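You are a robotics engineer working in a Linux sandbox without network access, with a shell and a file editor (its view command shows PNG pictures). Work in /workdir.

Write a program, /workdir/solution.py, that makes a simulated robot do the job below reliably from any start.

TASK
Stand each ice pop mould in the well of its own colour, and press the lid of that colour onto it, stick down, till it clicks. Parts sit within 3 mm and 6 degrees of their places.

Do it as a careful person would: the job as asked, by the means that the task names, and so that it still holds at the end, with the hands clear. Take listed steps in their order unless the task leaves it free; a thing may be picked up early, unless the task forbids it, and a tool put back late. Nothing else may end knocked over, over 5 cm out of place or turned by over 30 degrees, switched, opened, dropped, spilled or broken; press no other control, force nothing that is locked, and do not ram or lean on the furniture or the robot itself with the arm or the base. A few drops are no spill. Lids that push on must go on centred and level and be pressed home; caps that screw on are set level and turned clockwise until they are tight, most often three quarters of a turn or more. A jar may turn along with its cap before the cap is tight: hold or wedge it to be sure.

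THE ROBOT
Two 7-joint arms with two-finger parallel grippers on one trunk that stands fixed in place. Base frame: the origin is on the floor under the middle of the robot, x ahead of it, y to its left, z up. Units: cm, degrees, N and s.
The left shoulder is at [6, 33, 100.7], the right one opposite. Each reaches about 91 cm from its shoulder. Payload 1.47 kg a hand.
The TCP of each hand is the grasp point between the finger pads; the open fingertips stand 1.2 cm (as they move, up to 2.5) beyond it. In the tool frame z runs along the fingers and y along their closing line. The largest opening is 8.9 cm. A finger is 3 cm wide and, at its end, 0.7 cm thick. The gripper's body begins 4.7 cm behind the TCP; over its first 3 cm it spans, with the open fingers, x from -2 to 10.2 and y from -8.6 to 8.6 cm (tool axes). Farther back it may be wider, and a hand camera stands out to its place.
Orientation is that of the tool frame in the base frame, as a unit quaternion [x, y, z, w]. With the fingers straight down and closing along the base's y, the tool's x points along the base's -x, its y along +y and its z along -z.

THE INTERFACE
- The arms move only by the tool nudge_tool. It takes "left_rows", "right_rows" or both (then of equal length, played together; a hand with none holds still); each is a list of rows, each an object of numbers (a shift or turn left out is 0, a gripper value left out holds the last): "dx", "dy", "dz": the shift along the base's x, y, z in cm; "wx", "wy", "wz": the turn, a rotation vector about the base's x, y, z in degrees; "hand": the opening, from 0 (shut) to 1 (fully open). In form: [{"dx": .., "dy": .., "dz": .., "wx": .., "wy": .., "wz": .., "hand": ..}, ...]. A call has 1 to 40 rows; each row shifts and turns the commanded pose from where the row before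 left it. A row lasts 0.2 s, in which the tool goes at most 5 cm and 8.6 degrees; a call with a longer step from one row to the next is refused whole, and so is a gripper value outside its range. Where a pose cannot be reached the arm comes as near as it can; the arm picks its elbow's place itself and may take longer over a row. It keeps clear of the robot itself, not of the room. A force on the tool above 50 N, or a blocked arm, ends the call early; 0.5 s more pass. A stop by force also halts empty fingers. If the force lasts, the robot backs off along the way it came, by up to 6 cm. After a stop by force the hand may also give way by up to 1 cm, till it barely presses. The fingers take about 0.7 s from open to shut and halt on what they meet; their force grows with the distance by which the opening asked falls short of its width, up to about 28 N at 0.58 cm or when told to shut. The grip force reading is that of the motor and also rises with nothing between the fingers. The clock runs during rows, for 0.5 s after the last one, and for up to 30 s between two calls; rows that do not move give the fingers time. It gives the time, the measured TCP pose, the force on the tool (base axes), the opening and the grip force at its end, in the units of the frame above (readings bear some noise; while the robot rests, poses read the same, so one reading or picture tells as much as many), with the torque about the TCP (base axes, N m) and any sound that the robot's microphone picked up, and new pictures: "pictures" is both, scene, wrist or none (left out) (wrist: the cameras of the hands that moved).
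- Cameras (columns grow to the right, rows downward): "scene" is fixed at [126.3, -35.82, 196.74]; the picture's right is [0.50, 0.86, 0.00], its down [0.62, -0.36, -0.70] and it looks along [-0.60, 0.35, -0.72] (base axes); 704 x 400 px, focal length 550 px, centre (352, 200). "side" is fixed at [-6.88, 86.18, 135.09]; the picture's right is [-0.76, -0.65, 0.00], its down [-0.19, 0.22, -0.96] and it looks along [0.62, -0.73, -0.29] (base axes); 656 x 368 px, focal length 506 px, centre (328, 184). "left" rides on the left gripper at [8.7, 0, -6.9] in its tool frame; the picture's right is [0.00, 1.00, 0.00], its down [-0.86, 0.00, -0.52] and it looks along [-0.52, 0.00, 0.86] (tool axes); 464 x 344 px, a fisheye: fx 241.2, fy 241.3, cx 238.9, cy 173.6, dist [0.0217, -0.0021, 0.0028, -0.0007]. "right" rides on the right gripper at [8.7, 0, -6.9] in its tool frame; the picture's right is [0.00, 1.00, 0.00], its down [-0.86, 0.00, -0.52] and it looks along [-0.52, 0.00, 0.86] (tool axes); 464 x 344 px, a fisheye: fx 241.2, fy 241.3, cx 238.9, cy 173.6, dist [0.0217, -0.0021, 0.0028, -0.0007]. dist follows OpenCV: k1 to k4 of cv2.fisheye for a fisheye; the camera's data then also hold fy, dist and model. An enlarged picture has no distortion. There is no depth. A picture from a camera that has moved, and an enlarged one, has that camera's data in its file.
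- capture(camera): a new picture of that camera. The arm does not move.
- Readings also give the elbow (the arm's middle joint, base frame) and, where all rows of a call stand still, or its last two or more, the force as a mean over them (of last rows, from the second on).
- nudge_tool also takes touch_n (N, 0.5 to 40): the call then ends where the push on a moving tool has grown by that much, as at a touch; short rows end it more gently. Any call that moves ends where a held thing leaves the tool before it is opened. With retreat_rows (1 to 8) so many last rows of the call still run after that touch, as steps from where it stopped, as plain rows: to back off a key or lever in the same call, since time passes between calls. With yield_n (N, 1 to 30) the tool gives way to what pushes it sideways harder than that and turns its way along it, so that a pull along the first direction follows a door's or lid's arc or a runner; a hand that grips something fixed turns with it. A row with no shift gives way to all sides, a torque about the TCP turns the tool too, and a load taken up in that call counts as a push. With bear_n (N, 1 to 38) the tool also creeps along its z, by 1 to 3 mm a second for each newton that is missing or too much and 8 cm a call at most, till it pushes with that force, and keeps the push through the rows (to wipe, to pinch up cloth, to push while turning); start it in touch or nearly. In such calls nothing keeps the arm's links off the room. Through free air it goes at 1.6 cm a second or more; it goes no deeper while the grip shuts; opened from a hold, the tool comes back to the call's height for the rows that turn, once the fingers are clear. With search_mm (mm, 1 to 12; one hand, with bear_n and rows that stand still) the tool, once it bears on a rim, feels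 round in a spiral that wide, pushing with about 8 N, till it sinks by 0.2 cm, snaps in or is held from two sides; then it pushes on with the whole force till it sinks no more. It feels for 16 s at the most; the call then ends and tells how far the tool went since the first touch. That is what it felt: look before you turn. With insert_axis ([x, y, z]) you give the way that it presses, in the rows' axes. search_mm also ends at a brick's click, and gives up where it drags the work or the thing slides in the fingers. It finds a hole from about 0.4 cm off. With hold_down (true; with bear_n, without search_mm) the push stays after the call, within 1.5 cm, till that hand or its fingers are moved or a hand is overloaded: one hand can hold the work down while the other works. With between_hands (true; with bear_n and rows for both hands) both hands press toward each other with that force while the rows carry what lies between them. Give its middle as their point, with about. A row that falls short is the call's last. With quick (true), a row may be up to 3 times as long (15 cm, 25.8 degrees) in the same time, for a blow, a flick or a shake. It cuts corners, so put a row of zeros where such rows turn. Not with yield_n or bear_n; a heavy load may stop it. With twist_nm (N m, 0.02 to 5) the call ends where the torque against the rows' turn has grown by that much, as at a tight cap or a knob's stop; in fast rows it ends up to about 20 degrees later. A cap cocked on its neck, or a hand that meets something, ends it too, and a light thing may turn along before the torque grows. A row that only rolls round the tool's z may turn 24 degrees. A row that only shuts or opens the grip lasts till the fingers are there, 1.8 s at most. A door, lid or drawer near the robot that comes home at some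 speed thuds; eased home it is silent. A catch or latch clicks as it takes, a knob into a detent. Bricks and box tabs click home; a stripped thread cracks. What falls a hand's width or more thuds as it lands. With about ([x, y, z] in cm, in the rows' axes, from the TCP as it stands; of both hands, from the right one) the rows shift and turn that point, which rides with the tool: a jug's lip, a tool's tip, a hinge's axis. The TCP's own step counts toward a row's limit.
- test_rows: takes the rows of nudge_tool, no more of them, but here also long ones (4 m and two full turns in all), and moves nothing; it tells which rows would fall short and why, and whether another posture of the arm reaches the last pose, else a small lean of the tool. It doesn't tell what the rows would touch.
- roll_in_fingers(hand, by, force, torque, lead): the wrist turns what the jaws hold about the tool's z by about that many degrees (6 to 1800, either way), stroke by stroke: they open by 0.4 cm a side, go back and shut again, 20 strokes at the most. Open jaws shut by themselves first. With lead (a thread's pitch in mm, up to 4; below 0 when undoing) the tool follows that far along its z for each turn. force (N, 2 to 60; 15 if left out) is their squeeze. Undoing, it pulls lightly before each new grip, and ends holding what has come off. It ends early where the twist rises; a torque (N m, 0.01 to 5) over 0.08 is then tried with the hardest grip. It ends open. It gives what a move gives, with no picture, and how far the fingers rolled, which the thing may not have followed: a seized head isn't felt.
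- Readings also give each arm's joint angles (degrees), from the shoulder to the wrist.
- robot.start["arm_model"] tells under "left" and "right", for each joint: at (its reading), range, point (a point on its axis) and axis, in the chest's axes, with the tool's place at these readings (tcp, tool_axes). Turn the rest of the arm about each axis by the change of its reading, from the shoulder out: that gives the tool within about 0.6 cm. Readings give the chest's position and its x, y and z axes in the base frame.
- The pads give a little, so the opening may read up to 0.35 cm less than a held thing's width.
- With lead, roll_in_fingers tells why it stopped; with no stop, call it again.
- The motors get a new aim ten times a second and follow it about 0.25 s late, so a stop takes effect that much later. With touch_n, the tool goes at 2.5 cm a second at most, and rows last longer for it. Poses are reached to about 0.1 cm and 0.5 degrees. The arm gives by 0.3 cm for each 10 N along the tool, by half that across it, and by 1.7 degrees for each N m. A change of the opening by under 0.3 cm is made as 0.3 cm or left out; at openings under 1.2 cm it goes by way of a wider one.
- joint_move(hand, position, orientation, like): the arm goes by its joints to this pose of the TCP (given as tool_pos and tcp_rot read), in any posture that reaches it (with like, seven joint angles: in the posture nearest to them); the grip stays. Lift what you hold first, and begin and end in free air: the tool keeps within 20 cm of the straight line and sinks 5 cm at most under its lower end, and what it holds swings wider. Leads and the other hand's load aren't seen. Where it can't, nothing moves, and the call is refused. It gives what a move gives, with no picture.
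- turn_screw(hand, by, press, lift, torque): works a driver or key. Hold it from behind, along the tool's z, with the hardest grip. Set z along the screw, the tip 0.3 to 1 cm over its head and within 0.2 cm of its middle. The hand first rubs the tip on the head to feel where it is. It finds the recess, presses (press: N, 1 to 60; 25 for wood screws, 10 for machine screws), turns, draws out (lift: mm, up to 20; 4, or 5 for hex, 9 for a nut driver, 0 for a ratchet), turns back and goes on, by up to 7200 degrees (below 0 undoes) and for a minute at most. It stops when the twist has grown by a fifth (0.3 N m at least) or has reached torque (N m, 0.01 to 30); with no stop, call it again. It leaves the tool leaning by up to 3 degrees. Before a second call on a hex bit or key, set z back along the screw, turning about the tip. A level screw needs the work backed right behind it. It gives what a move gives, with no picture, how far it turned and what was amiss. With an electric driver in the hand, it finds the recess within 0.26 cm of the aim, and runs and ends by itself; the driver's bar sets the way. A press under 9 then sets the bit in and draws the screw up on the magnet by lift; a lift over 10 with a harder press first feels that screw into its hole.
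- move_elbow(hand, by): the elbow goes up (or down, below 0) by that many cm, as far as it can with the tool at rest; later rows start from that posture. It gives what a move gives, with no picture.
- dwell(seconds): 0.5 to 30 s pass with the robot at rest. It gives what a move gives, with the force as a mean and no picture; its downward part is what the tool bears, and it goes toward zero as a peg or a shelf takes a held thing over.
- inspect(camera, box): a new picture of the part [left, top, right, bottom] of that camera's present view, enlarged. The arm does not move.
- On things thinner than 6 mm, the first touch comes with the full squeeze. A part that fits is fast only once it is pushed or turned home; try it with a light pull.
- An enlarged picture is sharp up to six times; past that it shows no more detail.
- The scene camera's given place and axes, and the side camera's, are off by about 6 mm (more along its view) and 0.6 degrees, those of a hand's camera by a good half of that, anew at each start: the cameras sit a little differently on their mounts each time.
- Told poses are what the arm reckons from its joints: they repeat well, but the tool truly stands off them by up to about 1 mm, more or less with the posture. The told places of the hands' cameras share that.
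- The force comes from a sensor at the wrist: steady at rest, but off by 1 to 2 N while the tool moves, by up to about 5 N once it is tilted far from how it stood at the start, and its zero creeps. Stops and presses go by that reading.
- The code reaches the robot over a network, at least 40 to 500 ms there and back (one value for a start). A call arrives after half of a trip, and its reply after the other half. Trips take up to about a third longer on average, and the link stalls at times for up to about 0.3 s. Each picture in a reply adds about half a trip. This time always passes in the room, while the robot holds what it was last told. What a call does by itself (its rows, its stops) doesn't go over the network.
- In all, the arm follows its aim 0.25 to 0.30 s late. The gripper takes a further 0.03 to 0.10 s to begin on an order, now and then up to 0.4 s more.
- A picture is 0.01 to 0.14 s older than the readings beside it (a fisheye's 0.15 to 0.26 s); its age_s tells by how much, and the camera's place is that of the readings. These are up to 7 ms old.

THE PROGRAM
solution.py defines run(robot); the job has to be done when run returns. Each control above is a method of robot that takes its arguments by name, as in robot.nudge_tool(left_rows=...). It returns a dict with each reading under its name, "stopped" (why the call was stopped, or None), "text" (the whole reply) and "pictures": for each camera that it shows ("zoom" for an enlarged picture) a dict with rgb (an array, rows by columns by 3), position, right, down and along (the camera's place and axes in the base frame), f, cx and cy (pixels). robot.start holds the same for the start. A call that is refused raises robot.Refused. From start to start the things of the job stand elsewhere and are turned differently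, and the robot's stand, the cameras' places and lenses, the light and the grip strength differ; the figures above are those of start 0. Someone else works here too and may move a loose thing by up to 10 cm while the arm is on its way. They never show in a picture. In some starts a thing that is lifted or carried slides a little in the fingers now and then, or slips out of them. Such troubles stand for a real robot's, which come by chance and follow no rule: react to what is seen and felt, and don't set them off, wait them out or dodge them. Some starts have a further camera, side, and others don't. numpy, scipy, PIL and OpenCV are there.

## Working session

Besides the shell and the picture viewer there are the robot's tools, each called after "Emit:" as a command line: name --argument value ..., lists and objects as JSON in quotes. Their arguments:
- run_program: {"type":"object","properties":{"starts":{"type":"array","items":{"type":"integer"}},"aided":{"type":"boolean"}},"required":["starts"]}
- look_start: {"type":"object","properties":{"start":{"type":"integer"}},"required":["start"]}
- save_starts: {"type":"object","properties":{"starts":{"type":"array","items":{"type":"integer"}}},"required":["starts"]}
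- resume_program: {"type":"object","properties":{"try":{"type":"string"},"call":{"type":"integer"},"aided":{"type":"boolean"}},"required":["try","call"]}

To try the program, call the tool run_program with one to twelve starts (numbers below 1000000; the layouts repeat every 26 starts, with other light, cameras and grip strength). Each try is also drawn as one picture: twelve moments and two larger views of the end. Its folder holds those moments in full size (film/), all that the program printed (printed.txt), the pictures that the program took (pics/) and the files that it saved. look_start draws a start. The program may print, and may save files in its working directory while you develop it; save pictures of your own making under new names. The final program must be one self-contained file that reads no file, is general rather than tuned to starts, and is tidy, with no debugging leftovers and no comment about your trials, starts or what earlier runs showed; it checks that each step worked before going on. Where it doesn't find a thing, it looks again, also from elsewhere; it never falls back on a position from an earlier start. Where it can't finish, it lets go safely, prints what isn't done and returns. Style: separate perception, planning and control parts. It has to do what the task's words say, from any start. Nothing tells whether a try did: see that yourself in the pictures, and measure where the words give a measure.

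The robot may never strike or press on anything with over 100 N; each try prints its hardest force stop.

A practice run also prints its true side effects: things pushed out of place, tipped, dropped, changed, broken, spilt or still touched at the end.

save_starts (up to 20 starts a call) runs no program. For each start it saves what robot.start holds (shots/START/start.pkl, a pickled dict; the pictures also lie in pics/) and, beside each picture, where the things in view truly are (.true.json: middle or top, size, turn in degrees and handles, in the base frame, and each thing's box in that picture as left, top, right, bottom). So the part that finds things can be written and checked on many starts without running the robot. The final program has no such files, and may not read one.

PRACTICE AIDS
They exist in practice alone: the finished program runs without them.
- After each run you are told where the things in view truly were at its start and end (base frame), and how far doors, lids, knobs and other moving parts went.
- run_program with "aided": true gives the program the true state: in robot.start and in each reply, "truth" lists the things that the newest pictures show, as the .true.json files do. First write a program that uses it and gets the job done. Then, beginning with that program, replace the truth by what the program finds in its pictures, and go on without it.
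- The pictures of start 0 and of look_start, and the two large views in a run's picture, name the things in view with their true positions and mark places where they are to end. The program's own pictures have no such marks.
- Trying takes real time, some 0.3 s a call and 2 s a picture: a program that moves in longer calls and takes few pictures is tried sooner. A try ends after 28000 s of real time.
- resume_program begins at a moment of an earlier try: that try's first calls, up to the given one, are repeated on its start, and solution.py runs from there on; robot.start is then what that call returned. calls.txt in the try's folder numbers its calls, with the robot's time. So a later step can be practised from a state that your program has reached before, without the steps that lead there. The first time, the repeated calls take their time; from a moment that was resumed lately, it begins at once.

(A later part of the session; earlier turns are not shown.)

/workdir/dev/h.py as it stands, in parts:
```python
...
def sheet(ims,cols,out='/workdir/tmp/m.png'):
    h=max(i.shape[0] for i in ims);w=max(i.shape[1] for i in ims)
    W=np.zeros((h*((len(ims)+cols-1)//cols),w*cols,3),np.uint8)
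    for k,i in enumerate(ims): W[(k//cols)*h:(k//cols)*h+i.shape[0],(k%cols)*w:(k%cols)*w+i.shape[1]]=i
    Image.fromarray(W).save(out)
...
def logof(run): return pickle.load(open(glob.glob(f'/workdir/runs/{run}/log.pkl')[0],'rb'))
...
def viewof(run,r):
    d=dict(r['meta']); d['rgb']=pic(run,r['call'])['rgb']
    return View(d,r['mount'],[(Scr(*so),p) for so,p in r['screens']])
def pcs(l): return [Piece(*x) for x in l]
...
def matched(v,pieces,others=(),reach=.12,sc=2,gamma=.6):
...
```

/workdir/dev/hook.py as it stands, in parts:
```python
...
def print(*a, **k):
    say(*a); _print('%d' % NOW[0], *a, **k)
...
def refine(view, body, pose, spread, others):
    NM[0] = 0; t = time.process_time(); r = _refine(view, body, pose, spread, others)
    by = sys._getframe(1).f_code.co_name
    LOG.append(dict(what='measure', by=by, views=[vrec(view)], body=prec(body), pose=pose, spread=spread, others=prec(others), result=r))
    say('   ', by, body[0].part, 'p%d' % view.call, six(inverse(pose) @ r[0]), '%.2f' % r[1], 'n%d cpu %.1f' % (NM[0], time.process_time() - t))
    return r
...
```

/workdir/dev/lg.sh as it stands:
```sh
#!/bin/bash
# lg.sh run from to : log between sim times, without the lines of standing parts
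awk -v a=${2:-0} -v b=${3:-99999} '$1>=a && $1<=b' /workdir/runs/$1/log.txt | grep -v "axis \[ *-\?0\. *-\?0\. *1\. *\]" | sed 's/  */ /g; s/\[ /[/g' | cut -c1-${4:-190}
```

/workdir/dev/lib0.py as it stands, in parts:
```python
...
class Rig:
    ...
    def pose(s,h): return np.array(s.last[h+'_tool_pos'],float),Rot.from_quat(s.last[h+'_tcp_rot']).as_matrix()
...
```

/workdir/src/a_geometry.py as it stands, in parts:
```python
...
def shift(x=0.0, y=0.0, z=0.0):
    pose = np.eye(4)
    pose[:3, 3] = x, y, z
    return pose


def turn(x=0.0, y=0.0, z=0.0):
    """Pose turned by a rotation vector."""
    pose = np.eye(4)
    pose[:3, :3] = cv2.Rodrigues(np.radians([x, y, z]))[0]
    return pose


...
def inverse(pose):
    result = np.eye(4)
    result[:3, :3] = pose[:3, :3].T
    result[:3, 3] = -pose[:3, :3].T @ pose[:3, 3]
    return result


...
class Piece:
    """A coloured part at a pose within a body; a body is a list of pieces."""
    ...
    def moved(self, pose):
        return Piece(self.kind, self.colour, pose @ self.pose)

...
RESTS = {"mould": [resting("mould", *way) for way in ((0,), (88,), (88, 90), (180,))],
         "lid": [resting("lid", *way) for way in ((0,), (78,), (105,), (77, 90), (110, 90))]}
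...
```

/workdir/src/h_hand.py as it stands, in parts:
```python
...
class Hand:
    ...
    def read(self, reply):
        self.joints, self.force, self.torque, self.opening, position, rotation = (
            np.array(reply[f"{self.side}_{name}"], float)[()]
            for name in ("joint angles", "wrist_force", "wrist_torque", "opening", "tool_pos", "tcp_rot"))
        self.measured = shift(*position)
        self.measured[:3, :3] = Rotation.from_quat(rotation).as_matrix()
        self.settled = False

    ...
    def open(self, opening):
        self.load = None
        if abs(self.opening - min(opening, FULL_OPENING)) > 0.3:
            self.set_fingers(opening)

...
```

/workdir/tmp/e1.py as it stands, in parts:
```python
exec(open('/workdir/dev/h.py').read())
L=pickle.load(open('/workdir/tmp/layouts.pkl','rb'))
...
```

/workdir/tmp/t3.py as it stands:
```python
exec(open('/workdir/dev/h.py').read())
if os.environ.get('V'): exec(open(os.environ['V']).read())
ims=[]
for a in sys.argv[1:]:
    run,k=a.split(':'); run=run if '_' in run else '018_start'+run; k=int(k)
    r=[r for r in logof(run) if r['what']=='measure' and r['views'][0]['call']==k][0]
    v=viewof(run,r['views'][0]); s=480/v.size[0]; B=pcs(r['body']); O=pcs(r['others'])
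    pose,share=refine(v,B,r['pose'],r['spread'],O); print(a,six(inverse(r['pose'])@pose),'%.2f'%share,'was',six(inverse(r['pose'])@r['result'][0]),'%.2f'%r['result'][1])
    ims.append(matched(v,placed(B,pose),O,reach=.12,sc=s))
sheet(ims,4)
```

View /workdir/tmp/m.png

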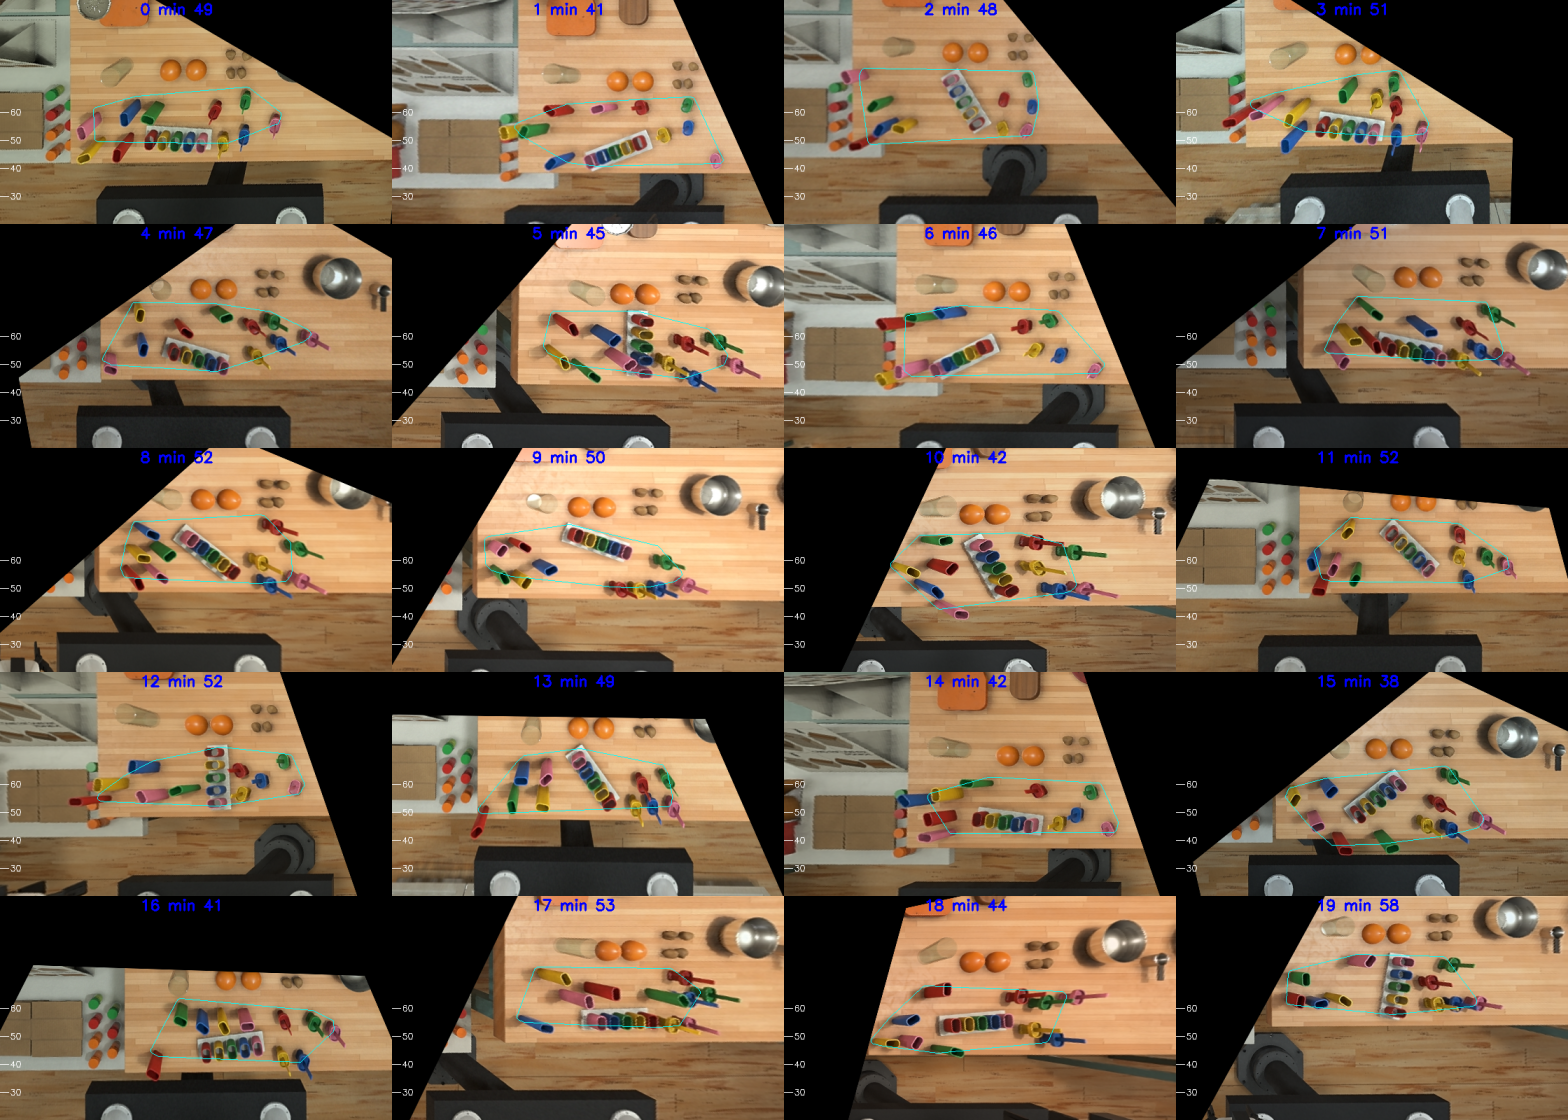

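```bash
cd /workdir; OMP_NUM_THREADS=1 python tmp/t3.py 020_start38:47 020_start38:55 020_start38:63 020_start38:73 020_start18:49 020_start18:137 020_start18:30 020_start18:126; grep -h "measure_rack" runs/020*/log.txt | sed 's/.*\] //' | awk '{print $1}' | sort | uniq -c | tr '\n' ' '; dev/lg.sh 020_start45 400 500 200
```

```text
020_start38:47 [-0.32 -0.16  0.09 -0.01  0.   -0.24] 0.39 was [-0.32 -0.16  0.09 -0.01  0.   -0.24] 0.39
020_start38:55 [-0.33 -0.11  0.16 -0.01  0.   -0.36] 0.23 was [-0.33 -0.11  0.16 -0.01  0.   -0.36] 0.23
020_start38:63 [-0.26 -0.17 -0.   -0.    0.   -0.01] 0.39 was [-0.26 -0.17 -0.   -0.    0.   -0.01] 0.39
020_start38:73 [-0.29 -0.17  0.11 -0.01  0.   -0.22] 0.39 was [-0.29 -0.17  0.11 -0.01  0.   -0.22] 0.39
020_start18:49 [-0.07  0.12 -0.01 -0.    0.   -0.3 ] 0.55 was [-0.07  0.12 -0.01 -0.    0.   -0.3 ] 0.55
020_start18:137 [-0.08 -0.15 -0.01 -0.    0.   -0.02] 0.51 was [-0.08 -0.15 -0.01 -0.    0.   -0.02] 0.51
020_start18:30 [-0.12 -0.26 -0.4  29.06 31.67 -1.  ] 0.75 was [-0.12 -0.26 -0.4  29.06 31.67 -1.  ] 0.75
020_start18:126 [-0.51 -0.14 -0.4   0.57 -6.37 -0.02] 0.72 was [-0.51 -0.14 -0.4   0.57 -6.37 -0.02] 0.72
      1 0.23       3 0.39       1 0.47       2 0.49       1 0.50       2 0.51       2 0.52       3 0.53       2 0.54       6 0.55       2 0.56       2 0.57       3 0.59       3 0.60       4 0.61       3 0.62       3 0.63       1 0.64       4 0.65       8 0.66       2 0.67       4 0.68       2 0.69       1 0.70       1 0.71       1 0.74       1 0.77  406.3 c192 feel left 0.00 off [-0.05 0.11 -0.01 -0.22 0.24 -0.2 ]
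 407.6 c193 grip 0.44 of 0.44 [0.4 0.5 -0.2]
 409.6 c194 PLAN ('lid', 'green') Handover 2.03 3.79 [0. 0.47 0.88] [58. -7.82 115.6 ] [0.18 0.8 -0.57] [10. 1. 0. 103. 57. 64. 40.] cpu 0.8
 416.8 c197 measure_load ('lid', 'green') p68 [0.03 -0.01 -0.1 -0.12 0.61 -0.93] 0.75 n1 cpu 0.1
 416.8 c197 load [0.08 0. -0.09 -0.06 0.02 -0.83]
 422.1 c199 feel left 0.00 off [-0. 0.01 -0.05 0.21 0.07 0.2 ]
 424.1 c200 grip 3.60 of 3.79 [0.1 1.8 -0.9]
 429.1 c203 PLAN ('lid', 'green') Visit 0.71 [67.55 -8.34 102.83] [0.87 -0.16 0.47] [0.46 -0.08 -0.88] [62.57 -4.99 114.52] [38. 24. 0. 66. -14. 66. 30.] cpu 0.8
 429.1 c203 via 3
 431.2 c204 REFUSED joint_move it found no way there; nothing moved
 442.7 c209 measure_load ('lid', 'green') p70 [-0.14 -0. 0.12 -0.09 6.36 0.09] 0.68 n7 cpu 0.6
 442.7 c209 load [-0.14 -0. 0.12 -0.09 6.36 0.09]
 442.7 c210 measure_seated ('mould', 'green') p71 [0.1 0.03 0.05 -0.03 0.21 0.55] 0.94 n1 cpu 0.0
 442.7 c210 PLAN [('lid', 'green')] NoneType None cpu 4.9
 460.0 c213 feel left 0.55 off [-0.02 -0.03 0.54 0.11 -0.11 -0.11]
 463.6 c215 PLAN ('lid', 'green') Fetch 1.72 left 3.79 [62.77 5.14 98.96] [0.95 -0. 0.32] [0.32 -0. -0.95] [62.77 5.14 110.92] [29. 19. 0. 75. -9. 70. 31.] cpu 2.4
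 467.5 c217 Setback: the green lid is no longer where it was.
 484.5 c228 parts: missing [] seated [('lid', 'blue'), ('mould', 'blue'), ('mould', 'green'), ('mould', 'pink'), ('mould', 'red'), ('mould', 'yellow')] cpu 3.7
 484.5 c228 ('lid', 'green') [70. 5.19 91.02] axis [0.97 0.16 0.21] yaw 99
 484.5 c228 PLAN ('lid', 'green') Fetch 3.85 left 1.38 [77.51 6.43 94.08] [-0.84 -0.14 -0.53] [0.52 0.09 -0.85] [71.88 8.52 106.08] [25. 26. 0. 78. -23. 51. -135.] cpu 1.8
 499.9 c232 measure_loose ('lid', 'green') p79 [-0.16 0.04 -0.02 -0.23 0.12 -0.18] 0.87 n1 cpu 0.1
```

View /workdir/tmp/m.png

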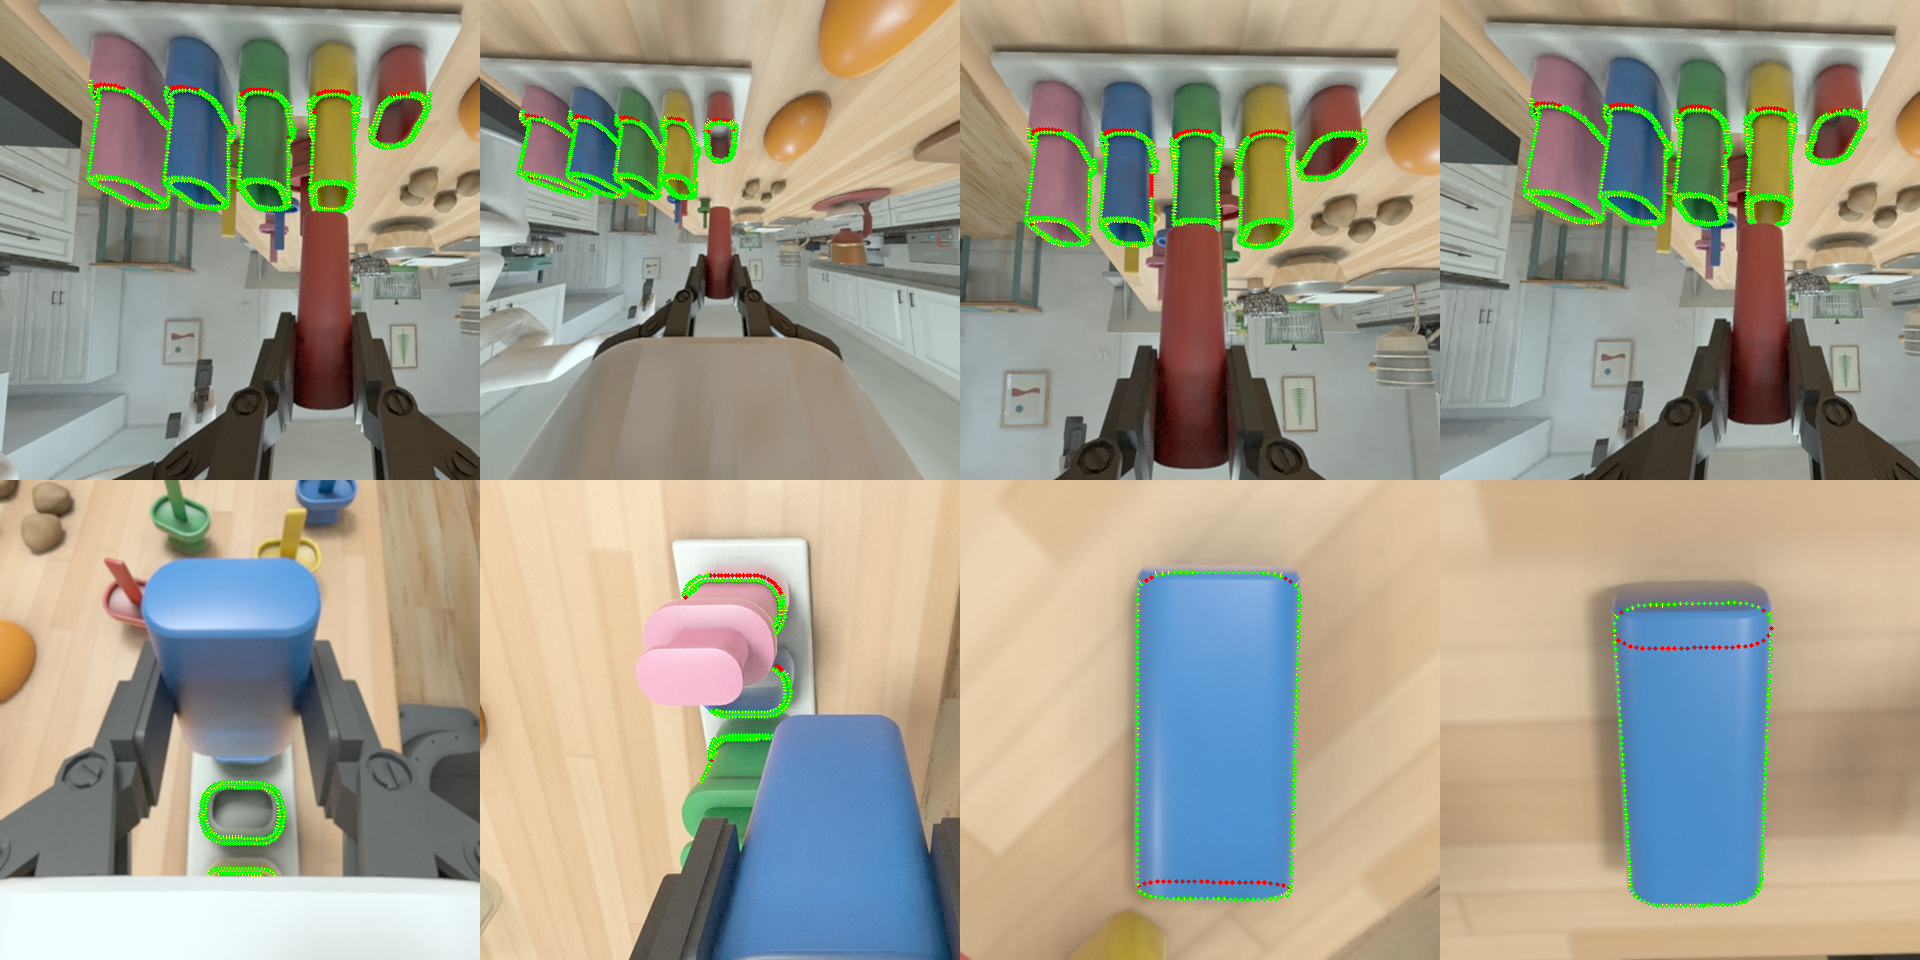

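```bash
cd /workdir; cat > tmp/f1.py <<'E'
exec(open('/workdir/dev/h.py').read())
def alike(piece, table):
    middle, axis = piece.middle(), piece.pose[:3, 2]
    for k,rest in enumerate(RESTS[piece.kind]):
        if abs(rest[2,2])>.9: continue
        for flip in (0,180):
            yield (k,flip),Piece(*piece.part, shift(*middle[:2], table) @ turn(z=np.degrees(np.arctan2(axis[1], axis[0])) + 90 + flip) @ rest)
ims=[]
for run in sorted(glob.glob('/workdir/runs/019_*')+glob.glob('/workdir/runs/020_*')):
    run=os.path.basename(run); seen=[]
    for r in logof(run):
        if r['what']!='measure' or r['by']!='measure_loose': continue
        p=pcs(r['body'])[0].moved(r['pose'])
        if p.pose[2,2]>.99 or p.kind!=sys.argv[1]: continue
        if any(q.part==p.part and np.linalg.norm(q.middle()-p.middle())<3 for q in seen): continue
        seen.append(p)
        v=viewof(run,r['views'][0]); O=pcs(r['others']); out=[]; t=time.time()
        for name,g in alike(p,90.0):
            fr=shift(*g.middle()); b=[g.moved(inverse(fr))]
            f,s=refine(v,b,fr,[1,1,.1,.7,.7,15],O); out.append((s,name,b[0].moved(f)))
        best=max(out,key=lambda o:o[0])
        print(len(ims),run,r['views'][0]['call'],p.part,'was %.2f'%r['result'][1],' '.join('%s:%.2f'%(n,s) for s,n,_ in out),best[1],'%.1fs'%(time.time()-t),flush=True)
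        im=matched(v,[best[2]],O,sc=320/v.size[0]); cv2.putText(im,str(len(ims)),(5,20),0,.7,(0,0,0),2); ims.append(im)
sheet(ims,6,'/workdir/tmp/m_%s.png'%sys.argv[1])
E
export OMP_NUM_THREADS=1; python tmp/f1.py mould > tmp/o1.txt & python tmp/f1.py lid > tmp/o2.txt; wait; cat tmp/o1.txt tmp/o2.txt
```

```text
0 019_start27 23 ('mould', 'green') was 0.67 (1, 0):0.32 (1, 180):0.80 (2, 0):0.28 (2, 180):0.38 (1, 180) 0.9s
1 019_start27 68 ('mould', 'green') was 0.34 (1, 0):0.33 (1, 180):0.73 (2, 0):0.33 (2, 180):0.46 (1, 180) 0.9s
2 019_start27 96 ('mould', 'yellow') was 0.83 (1, 0):0.82 (1, 180):0.25 (2, 0):0.31 (2, 180):0.27 (1, 0) 0.9s
3 019_start28 23 ('mould', 'green') was 0.55 (1, 0):0.44 (1, 180):0.70 (2, 0):0.41 (2, 180):0.31 (1, 180) 1.1s
4 019_start28 73 ('mould', 'green') was 0.64 (1, 0):0.33 (1, 180):0.82 (2, 0):0.27 (2, 180):0.47 (1, 180) 0.9s
5 019_start30 23 ('mould', 'pink') was 0.58 (1, 0):0.30 (1, 180):0.97 (2, 0):0.33 (2, 180):0.45 (1, 180) 0.9s
6 019_start30 73 ('mould', 'pink') was 0.34 (1, 0):0.40 (1, 180):0.75 (2, 0):0.44 (2, 180):0.34 (1, 180) 0.9s
7 019_start30 86 ('mould', 'pink') was 0.62 (1, 0):0.38 (1, 180):0.74 (2, 0):0.33 (2, 180):0.29 (1, 180) 0.9s
8 019_start31 37 ('mould', 'red') was 0.37 (1, 0):0.20 (1, 180):0.28 (2, 0):0.31 (2, 180):0.69 (2, 180) 0.9s
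9 019_start31 101 ('mould', 'red') was 0.52 (1, 0):0.32 (1, 180):0.32 (2, 0):0.46 (2, 180):0.75 (2, 180) 0.8s
10 019_start32 23 ('mould', 'pink') was 0.68 (1, 0):0.67 (1, 180):0.35 (2, 0):0.29 (2, 180):0.37 (1, 0) 1.1s
11 019_start32 38 ('mould', 'blue') was 0.86 (1, 0):0.68 (1, 180):0.34 (2, 0):0.38 (2, 180):0.36 (1, 0) 1.1s
12 019_start33 38 ('mould', 'red') was 0.65 (1, 0):0.62 (1, 180):0.34 (2, 0):0.27 (2, 180):0.30 (1, 0) 1.0s
13 019_start36 37 ('mould', 'green') was 0.91 (1, 0):0.65 (1, 180):0.47 (2, 0):0.47 (2, 180):0.42 (1, 0) 0.9s
14 019_start37 29 ('mould', 'pink') was 0.79 (1, 0):0.79 (1, 180):0.32 (2, 0):0.25 (2, 180):0.24 (1, 0) 0.8s
15 020_start18 30 ('mould', 'blue') was 0.75 (1, 0):0.34 (1, 180):0.82 (2, 0):0.28 (2, 180):0.38 (1, 180) 0.9s
16 020_start18 54 ('mould', 'blue') was 0.64 (1, 0):0.33 (1, 180):0.81 (2, 0):0.28 (2, 180):0.39 (1, 180) 0.8s
17 020_start18 133 ('mould', 'blue') was 0.84 (1, 0):0.81 (1, 180):0.34 (2, 0):0.39 (2, 180):0.29 (1, 0) 0.8s
18 020_start45 37 ('mould', 'green') was 0.80 (1, 0):0.73 (1, 180):0.29 (2, 0):0.49 (2, 180):0.31 (1, 0) 0.8s
0 019_start27 111 ('lid', 'green') was 0.65 (1, 0):0.22 (1, 180):0.09 (2, 0):0.14 (2, 180):0.15 (3, 0):0.64 (3, 180):0.09 (4, 0):0.20 (4, 180):0.16 (3, 0) 3.8s
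1 019_start28 119 ('lid', 'green') was 0.75 (1, 0):0.74 (1, 180):0.18 (2, 0):0.45 (2, 180):0.20 (3, 0):0.28 (3, 180):0.09 (4, 0):0.30 (4, 180):0.12 (1, 0) 4.4s
2 019_start29 60 ('lid', 'blue') was 0.78 (1, 0):0.77 (1, 180):0.18 (2, 0):0.40 (2, 180):0.23 (3, 0):0.27 (3, 180):0.14 (4, 0):0.28 (4, 180):0.21 (1, 0) 4.4s
3 019_start32 60 ('lid', 'pink') was 0.87 (1, 0):0.87 (1, 180):0.17 (2, 0):0.34 (2, 180):0.23 (3, 0):0.20 (3, 180):0.13 (4, 0):0.20 (4, 180):0.22 (1, 0) 4.3s
4 019_start33 47 ('lid', 'green') was 0.66 (1, 0):0.66 (1, 180):0.15 (2, 0):0.42 (2, 180):0.16 (3, 0):0.24 (3, 180):0.14 (4, 0):0.31 (4, 180):0.14 (1, 0) 5.1s
5 019_start34 217 ('lid', 'red') was 0.87 (1, 0):0.86 (1, 180):0.19 (2, 0):0.32 (2, 180):0.20 (3, 0):0.30 (3, 180):0.18 (4, 0):0.11 (4, 180):0.31 (1, 0) 4.7s
6 019_start37 62 ('lid', 'pink') was 0.71 (1, 0):0.72 (1, 180):0.16 (2, 0):0.36 (2, 180):0.15 (3, 0):0.23 (3, 180):0.15 (4, 0):0.27 (4, 180):0.13 (1, 0) 4.6s
7 019_start37 83 ('lid', 'yellow') was 0.66 (1, 0):0.66 (1, 180):0.15 (2, 0):0.40 (2, 180):0.20 (3, 0):0.26 (3, 180):0.09 (4, 0):0.31 (4, 180):0.15 (1, 0) 5.3s
8 020_start41 66 ('lid', 'blue') was 0.89 (1, 0):0.89 (1, 180):0.19 (2, 0):0.35 (2, 180):0.23 (3, 0):0.30 (3, 180):0.13 (4, 0):0.22 (4, 180):0.19 (1, 0) 5.0s
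9 020_start41 82 ('lid', 'yellow') was 0.70 (1, 0):0.69 (1, 180):0.13 (2, 0):0.34 (2, 180):0.14 (3, 0):0.24 (3, 180):0.12 (4, 0):0.28 (4, 180):0.14 (1, 0) 5.2s
10 020_start45 79 ('lid', 'green') was 0.87 (1, 0):0.86 (1, 180):0.09 (2, 0):0.21 (2, 180):0.17 (3, 0):0.23 (3, 180):0.08 (4, 0):0.14 (4, 180):0.10 (1, 0) 4.2s
```

View /workdir/tmp/m_mould.png

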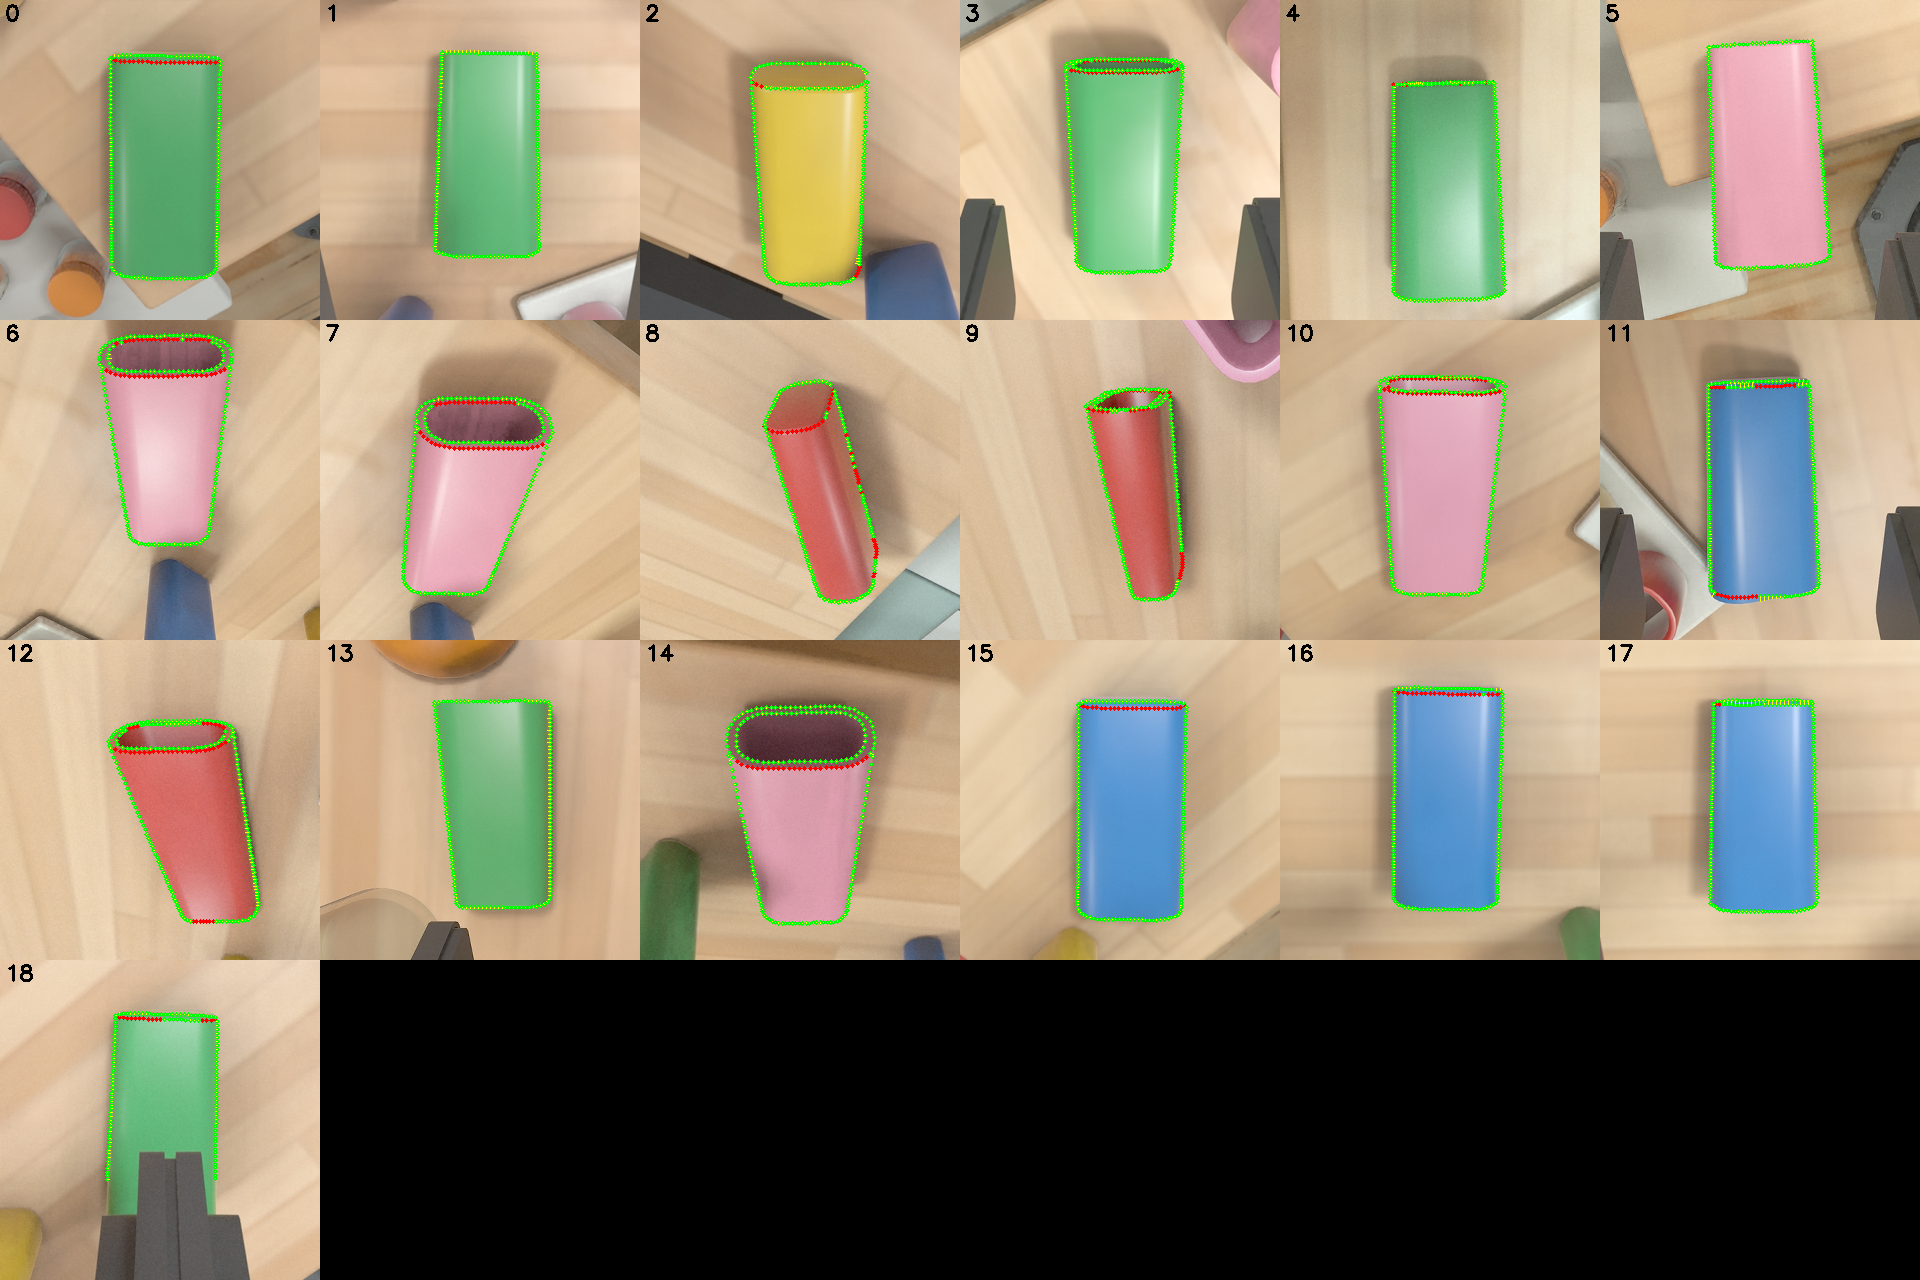

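View /workdir/tmp/m_lid.png

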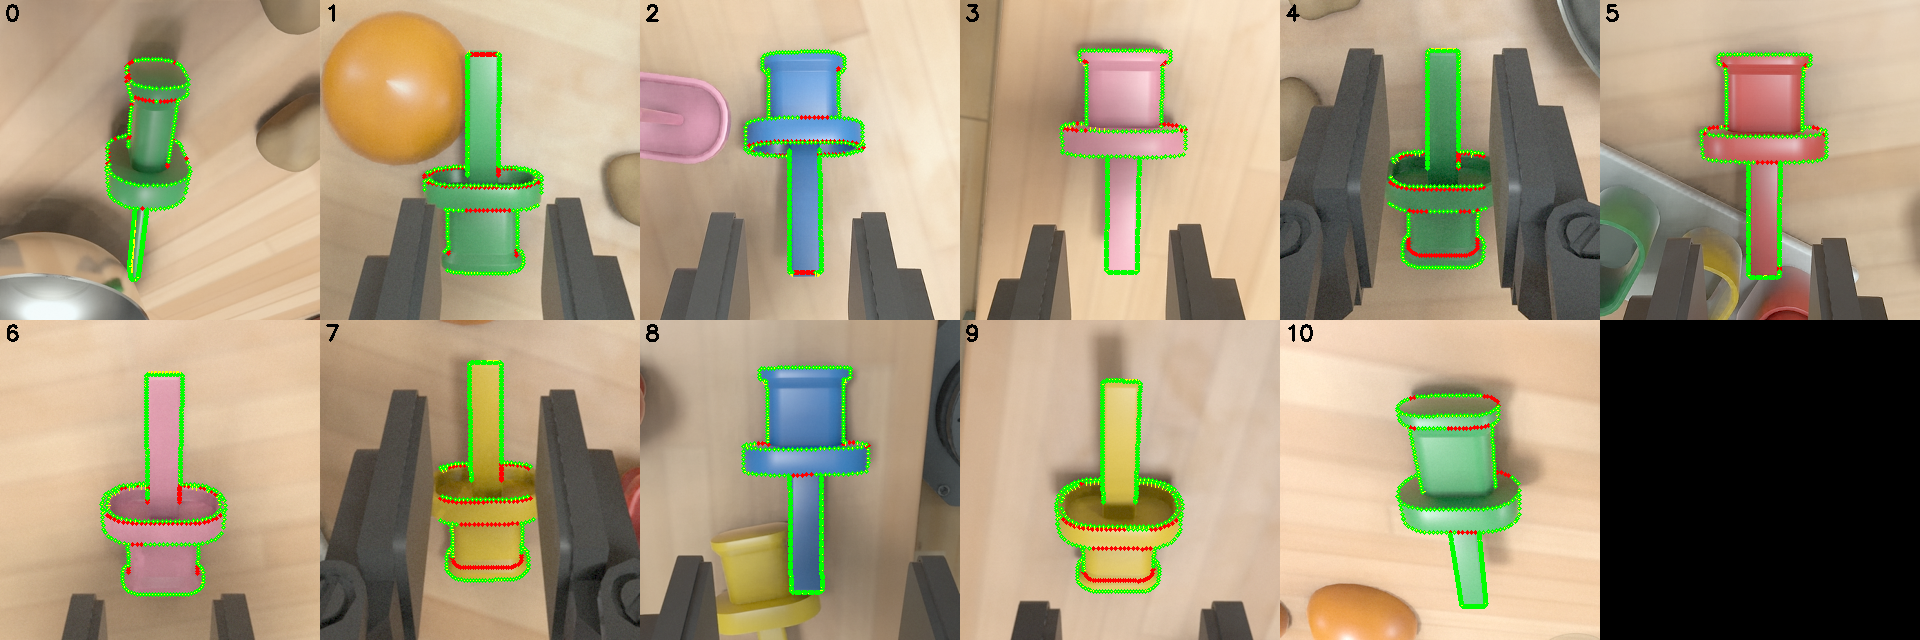

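```bash
cd /workdir; grep -h "measure_loose" runs/020*/log.txt | sed 's/.*\] //' | awk '{print $1}' | sort | uniq -c | tr '\n' ' '; echo; cat dev/dry.py; cat tmp/s4.py
```

```text
      1 0.52       1 0.55       3 0.63       4 0.64       7 0.65       4 0.66       5 0.67       3 0.68       5 0.69       7 0.70       5 0.71       2 0.72       4 0.73       3 0.74       5 0.75       3 0.76       3 0.77       2 0.79       5 0.80       3 0.82       2 0.83       7 0.84       8 0.85       2 0.86       4 0.87       4 0.88       8 0.89       7 0.90       5 0.91       5 0.92       2 0.93       2 0.94       2 0.96       2 0.97       2 0.98 
exec(open('/workdir/dev/h.py').read())
class FH:
    def __init__(s,start,side):
        s.side=side; s.arm=Arm(start,side); s.pose,s.joints=s.arm.parked; s.opening=4.; s.load=None
    def carried(s): return [] if s.load is None else [s.load.moved(s.pose)]
def lean(T): return round(np.degrees(np.arccos(np.clip(-T[2,2],-1,1))))
def dry(lay,start,verbose=False,parts=PARTS,seated=(),zone=None):
    sc=Scene(); sc.rack=lay['rack']; sc.loose={p:Piece(*p,lay[p]) for p in PARTS if p in lay}; sc.mark_zone()
    if zone is not None: sc.zone=zone
    for p in seated: sc.seated.add(p); sc.loose.pop(p,None)
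    H=[FH(start,s) for s in HANDS]; pl=Planner(sc,H); out=[]; ok=True
    def go(h,pose,q):
        if np.abs(q-h.joints).max()<1: return ''
        r=pl.route(h,pose,q); h.pose,h.joints=pose,q
        return '!NOROUTE' if r is None else '~'*(len(r)-1)
    def alone(h,pose,q): o=pl.other(h); return go(o,*o.arm.parked)+go(h,pose,q)
    for part in parts:
        if part not in sc.loose: continue
        txt=part[0][0]+part[1][0]+':'
        for n in range(10):
            _,plan,relay=pl.next_step([part]) or (0,None,0)
            hold=next((h for h in H if h.load),None)
            if plan is None:
                txt+=' !NONE'; ok=False
                for h in H: h.load=None
                break
            if isinstance(plan,Fetch):
                h=plan.hand; h.opening=plan.grasp.width+2; txt+=alone(h,plan.visit.gate,plan.visit.posture)
                txt+=' %s%s%d'%(h.side[0].upper(),'e' if plan.grasp.width>3.6 else 's',lean(plan.visit.work))
                h.load=load_of(part,plan.grasp); h.opening=plan.grasp.width; del sc.loose[part]
            elif isinstance(plan,Handover):
                t=pl.other(hold); t.opening=plan.grasp.width+2
                txt+=alone(hold,plan.gate,plan.posture)+go(t,plan.taker_gate,plan.taker_posture)+'>'
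                t.pose=plan.taker_gate@shift(z=7); t.joints=t.arm.solve(t.pose)[0][0]; t.load=load_of(part,plan.grasp); t.opening=plan.grasp.width
                hold.load=None; hold.opening+=2; hold.pose=hold.pose@shift(z=-7); hold.joints=hold.arm.solve(hold.pose)[0][0]
                txt+=go(hold,*hold.arm.parked)+('e' if plan.grasp.width>3.6 else 's')
            else:
                txt+=alone(hold,plan.gate,plan.posture); piece=hold.load.moved(plan.work); hold.load=None
                txt+=' %s%d(%.1f)'%('RELAY' if relay else '',lean(plan.work),plan.cost)
                if relay: sc.loose[part]=piece
                else: sc.seated.add(part); break
        else: txt+=' !LOOP'; ok=False
        out.append(txt)
    return ok and not any('!' in t for t in out),out
if __name__=='__main__':
    L=pickle.load(open(sys.argv[1],'rb'))
    for i in map(int,sys.argv[2:]):
        t=time.time(); ok,out=dry(L[i],pickle.load(open(f'/workdir/shots/{i%20}/start.pkl','rb')))
        print(i,ok,'%.0fs'%(time.time()-t),L[i]['rack'][:2,3].round(),round(heading(L[i]['rack'])),' | '.join(out),flush=True)
exec(open('/workdir/dev/h.py').read())
def show(sc,V):
    t=''
    for part in PARTS:
        if part in sc.loose:
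            p=sc.loose[part]; S=Search(V,sc.pieces(but=[part]))
            t+=' %s%s(%.0f,%.0f)%s%.2f'%(part[0][0],part[1][0],*p.middle()[:2],'' if p.pose[2,2]>.99 else 'LYING%.2f/'%p.pose[2,2],S.match([Piece(*part)],p.pose).share)
    return t
for run in sys.argv[1:]:
    R=[x for x in logof(run) if x['what']=='parts']
    for k in sorted({0,len(R)//2,len(R)-1}):
        r=R[k]; V=[viewof(run,v) for v in r['views']]
        sc=Scene(); sc.rack=r['rack']; sc.seated=set(r['seated']); t=time.time()
        miss=sc.find_parts(V,[p for p in r['wanted'] if p not in sc.seated])
        print(run,k,len(V),'%.0fs'%(time.time()-t),'miss',miss,'new seated',sc.seated-r['seated'],show(sc,V),flush=True)
```

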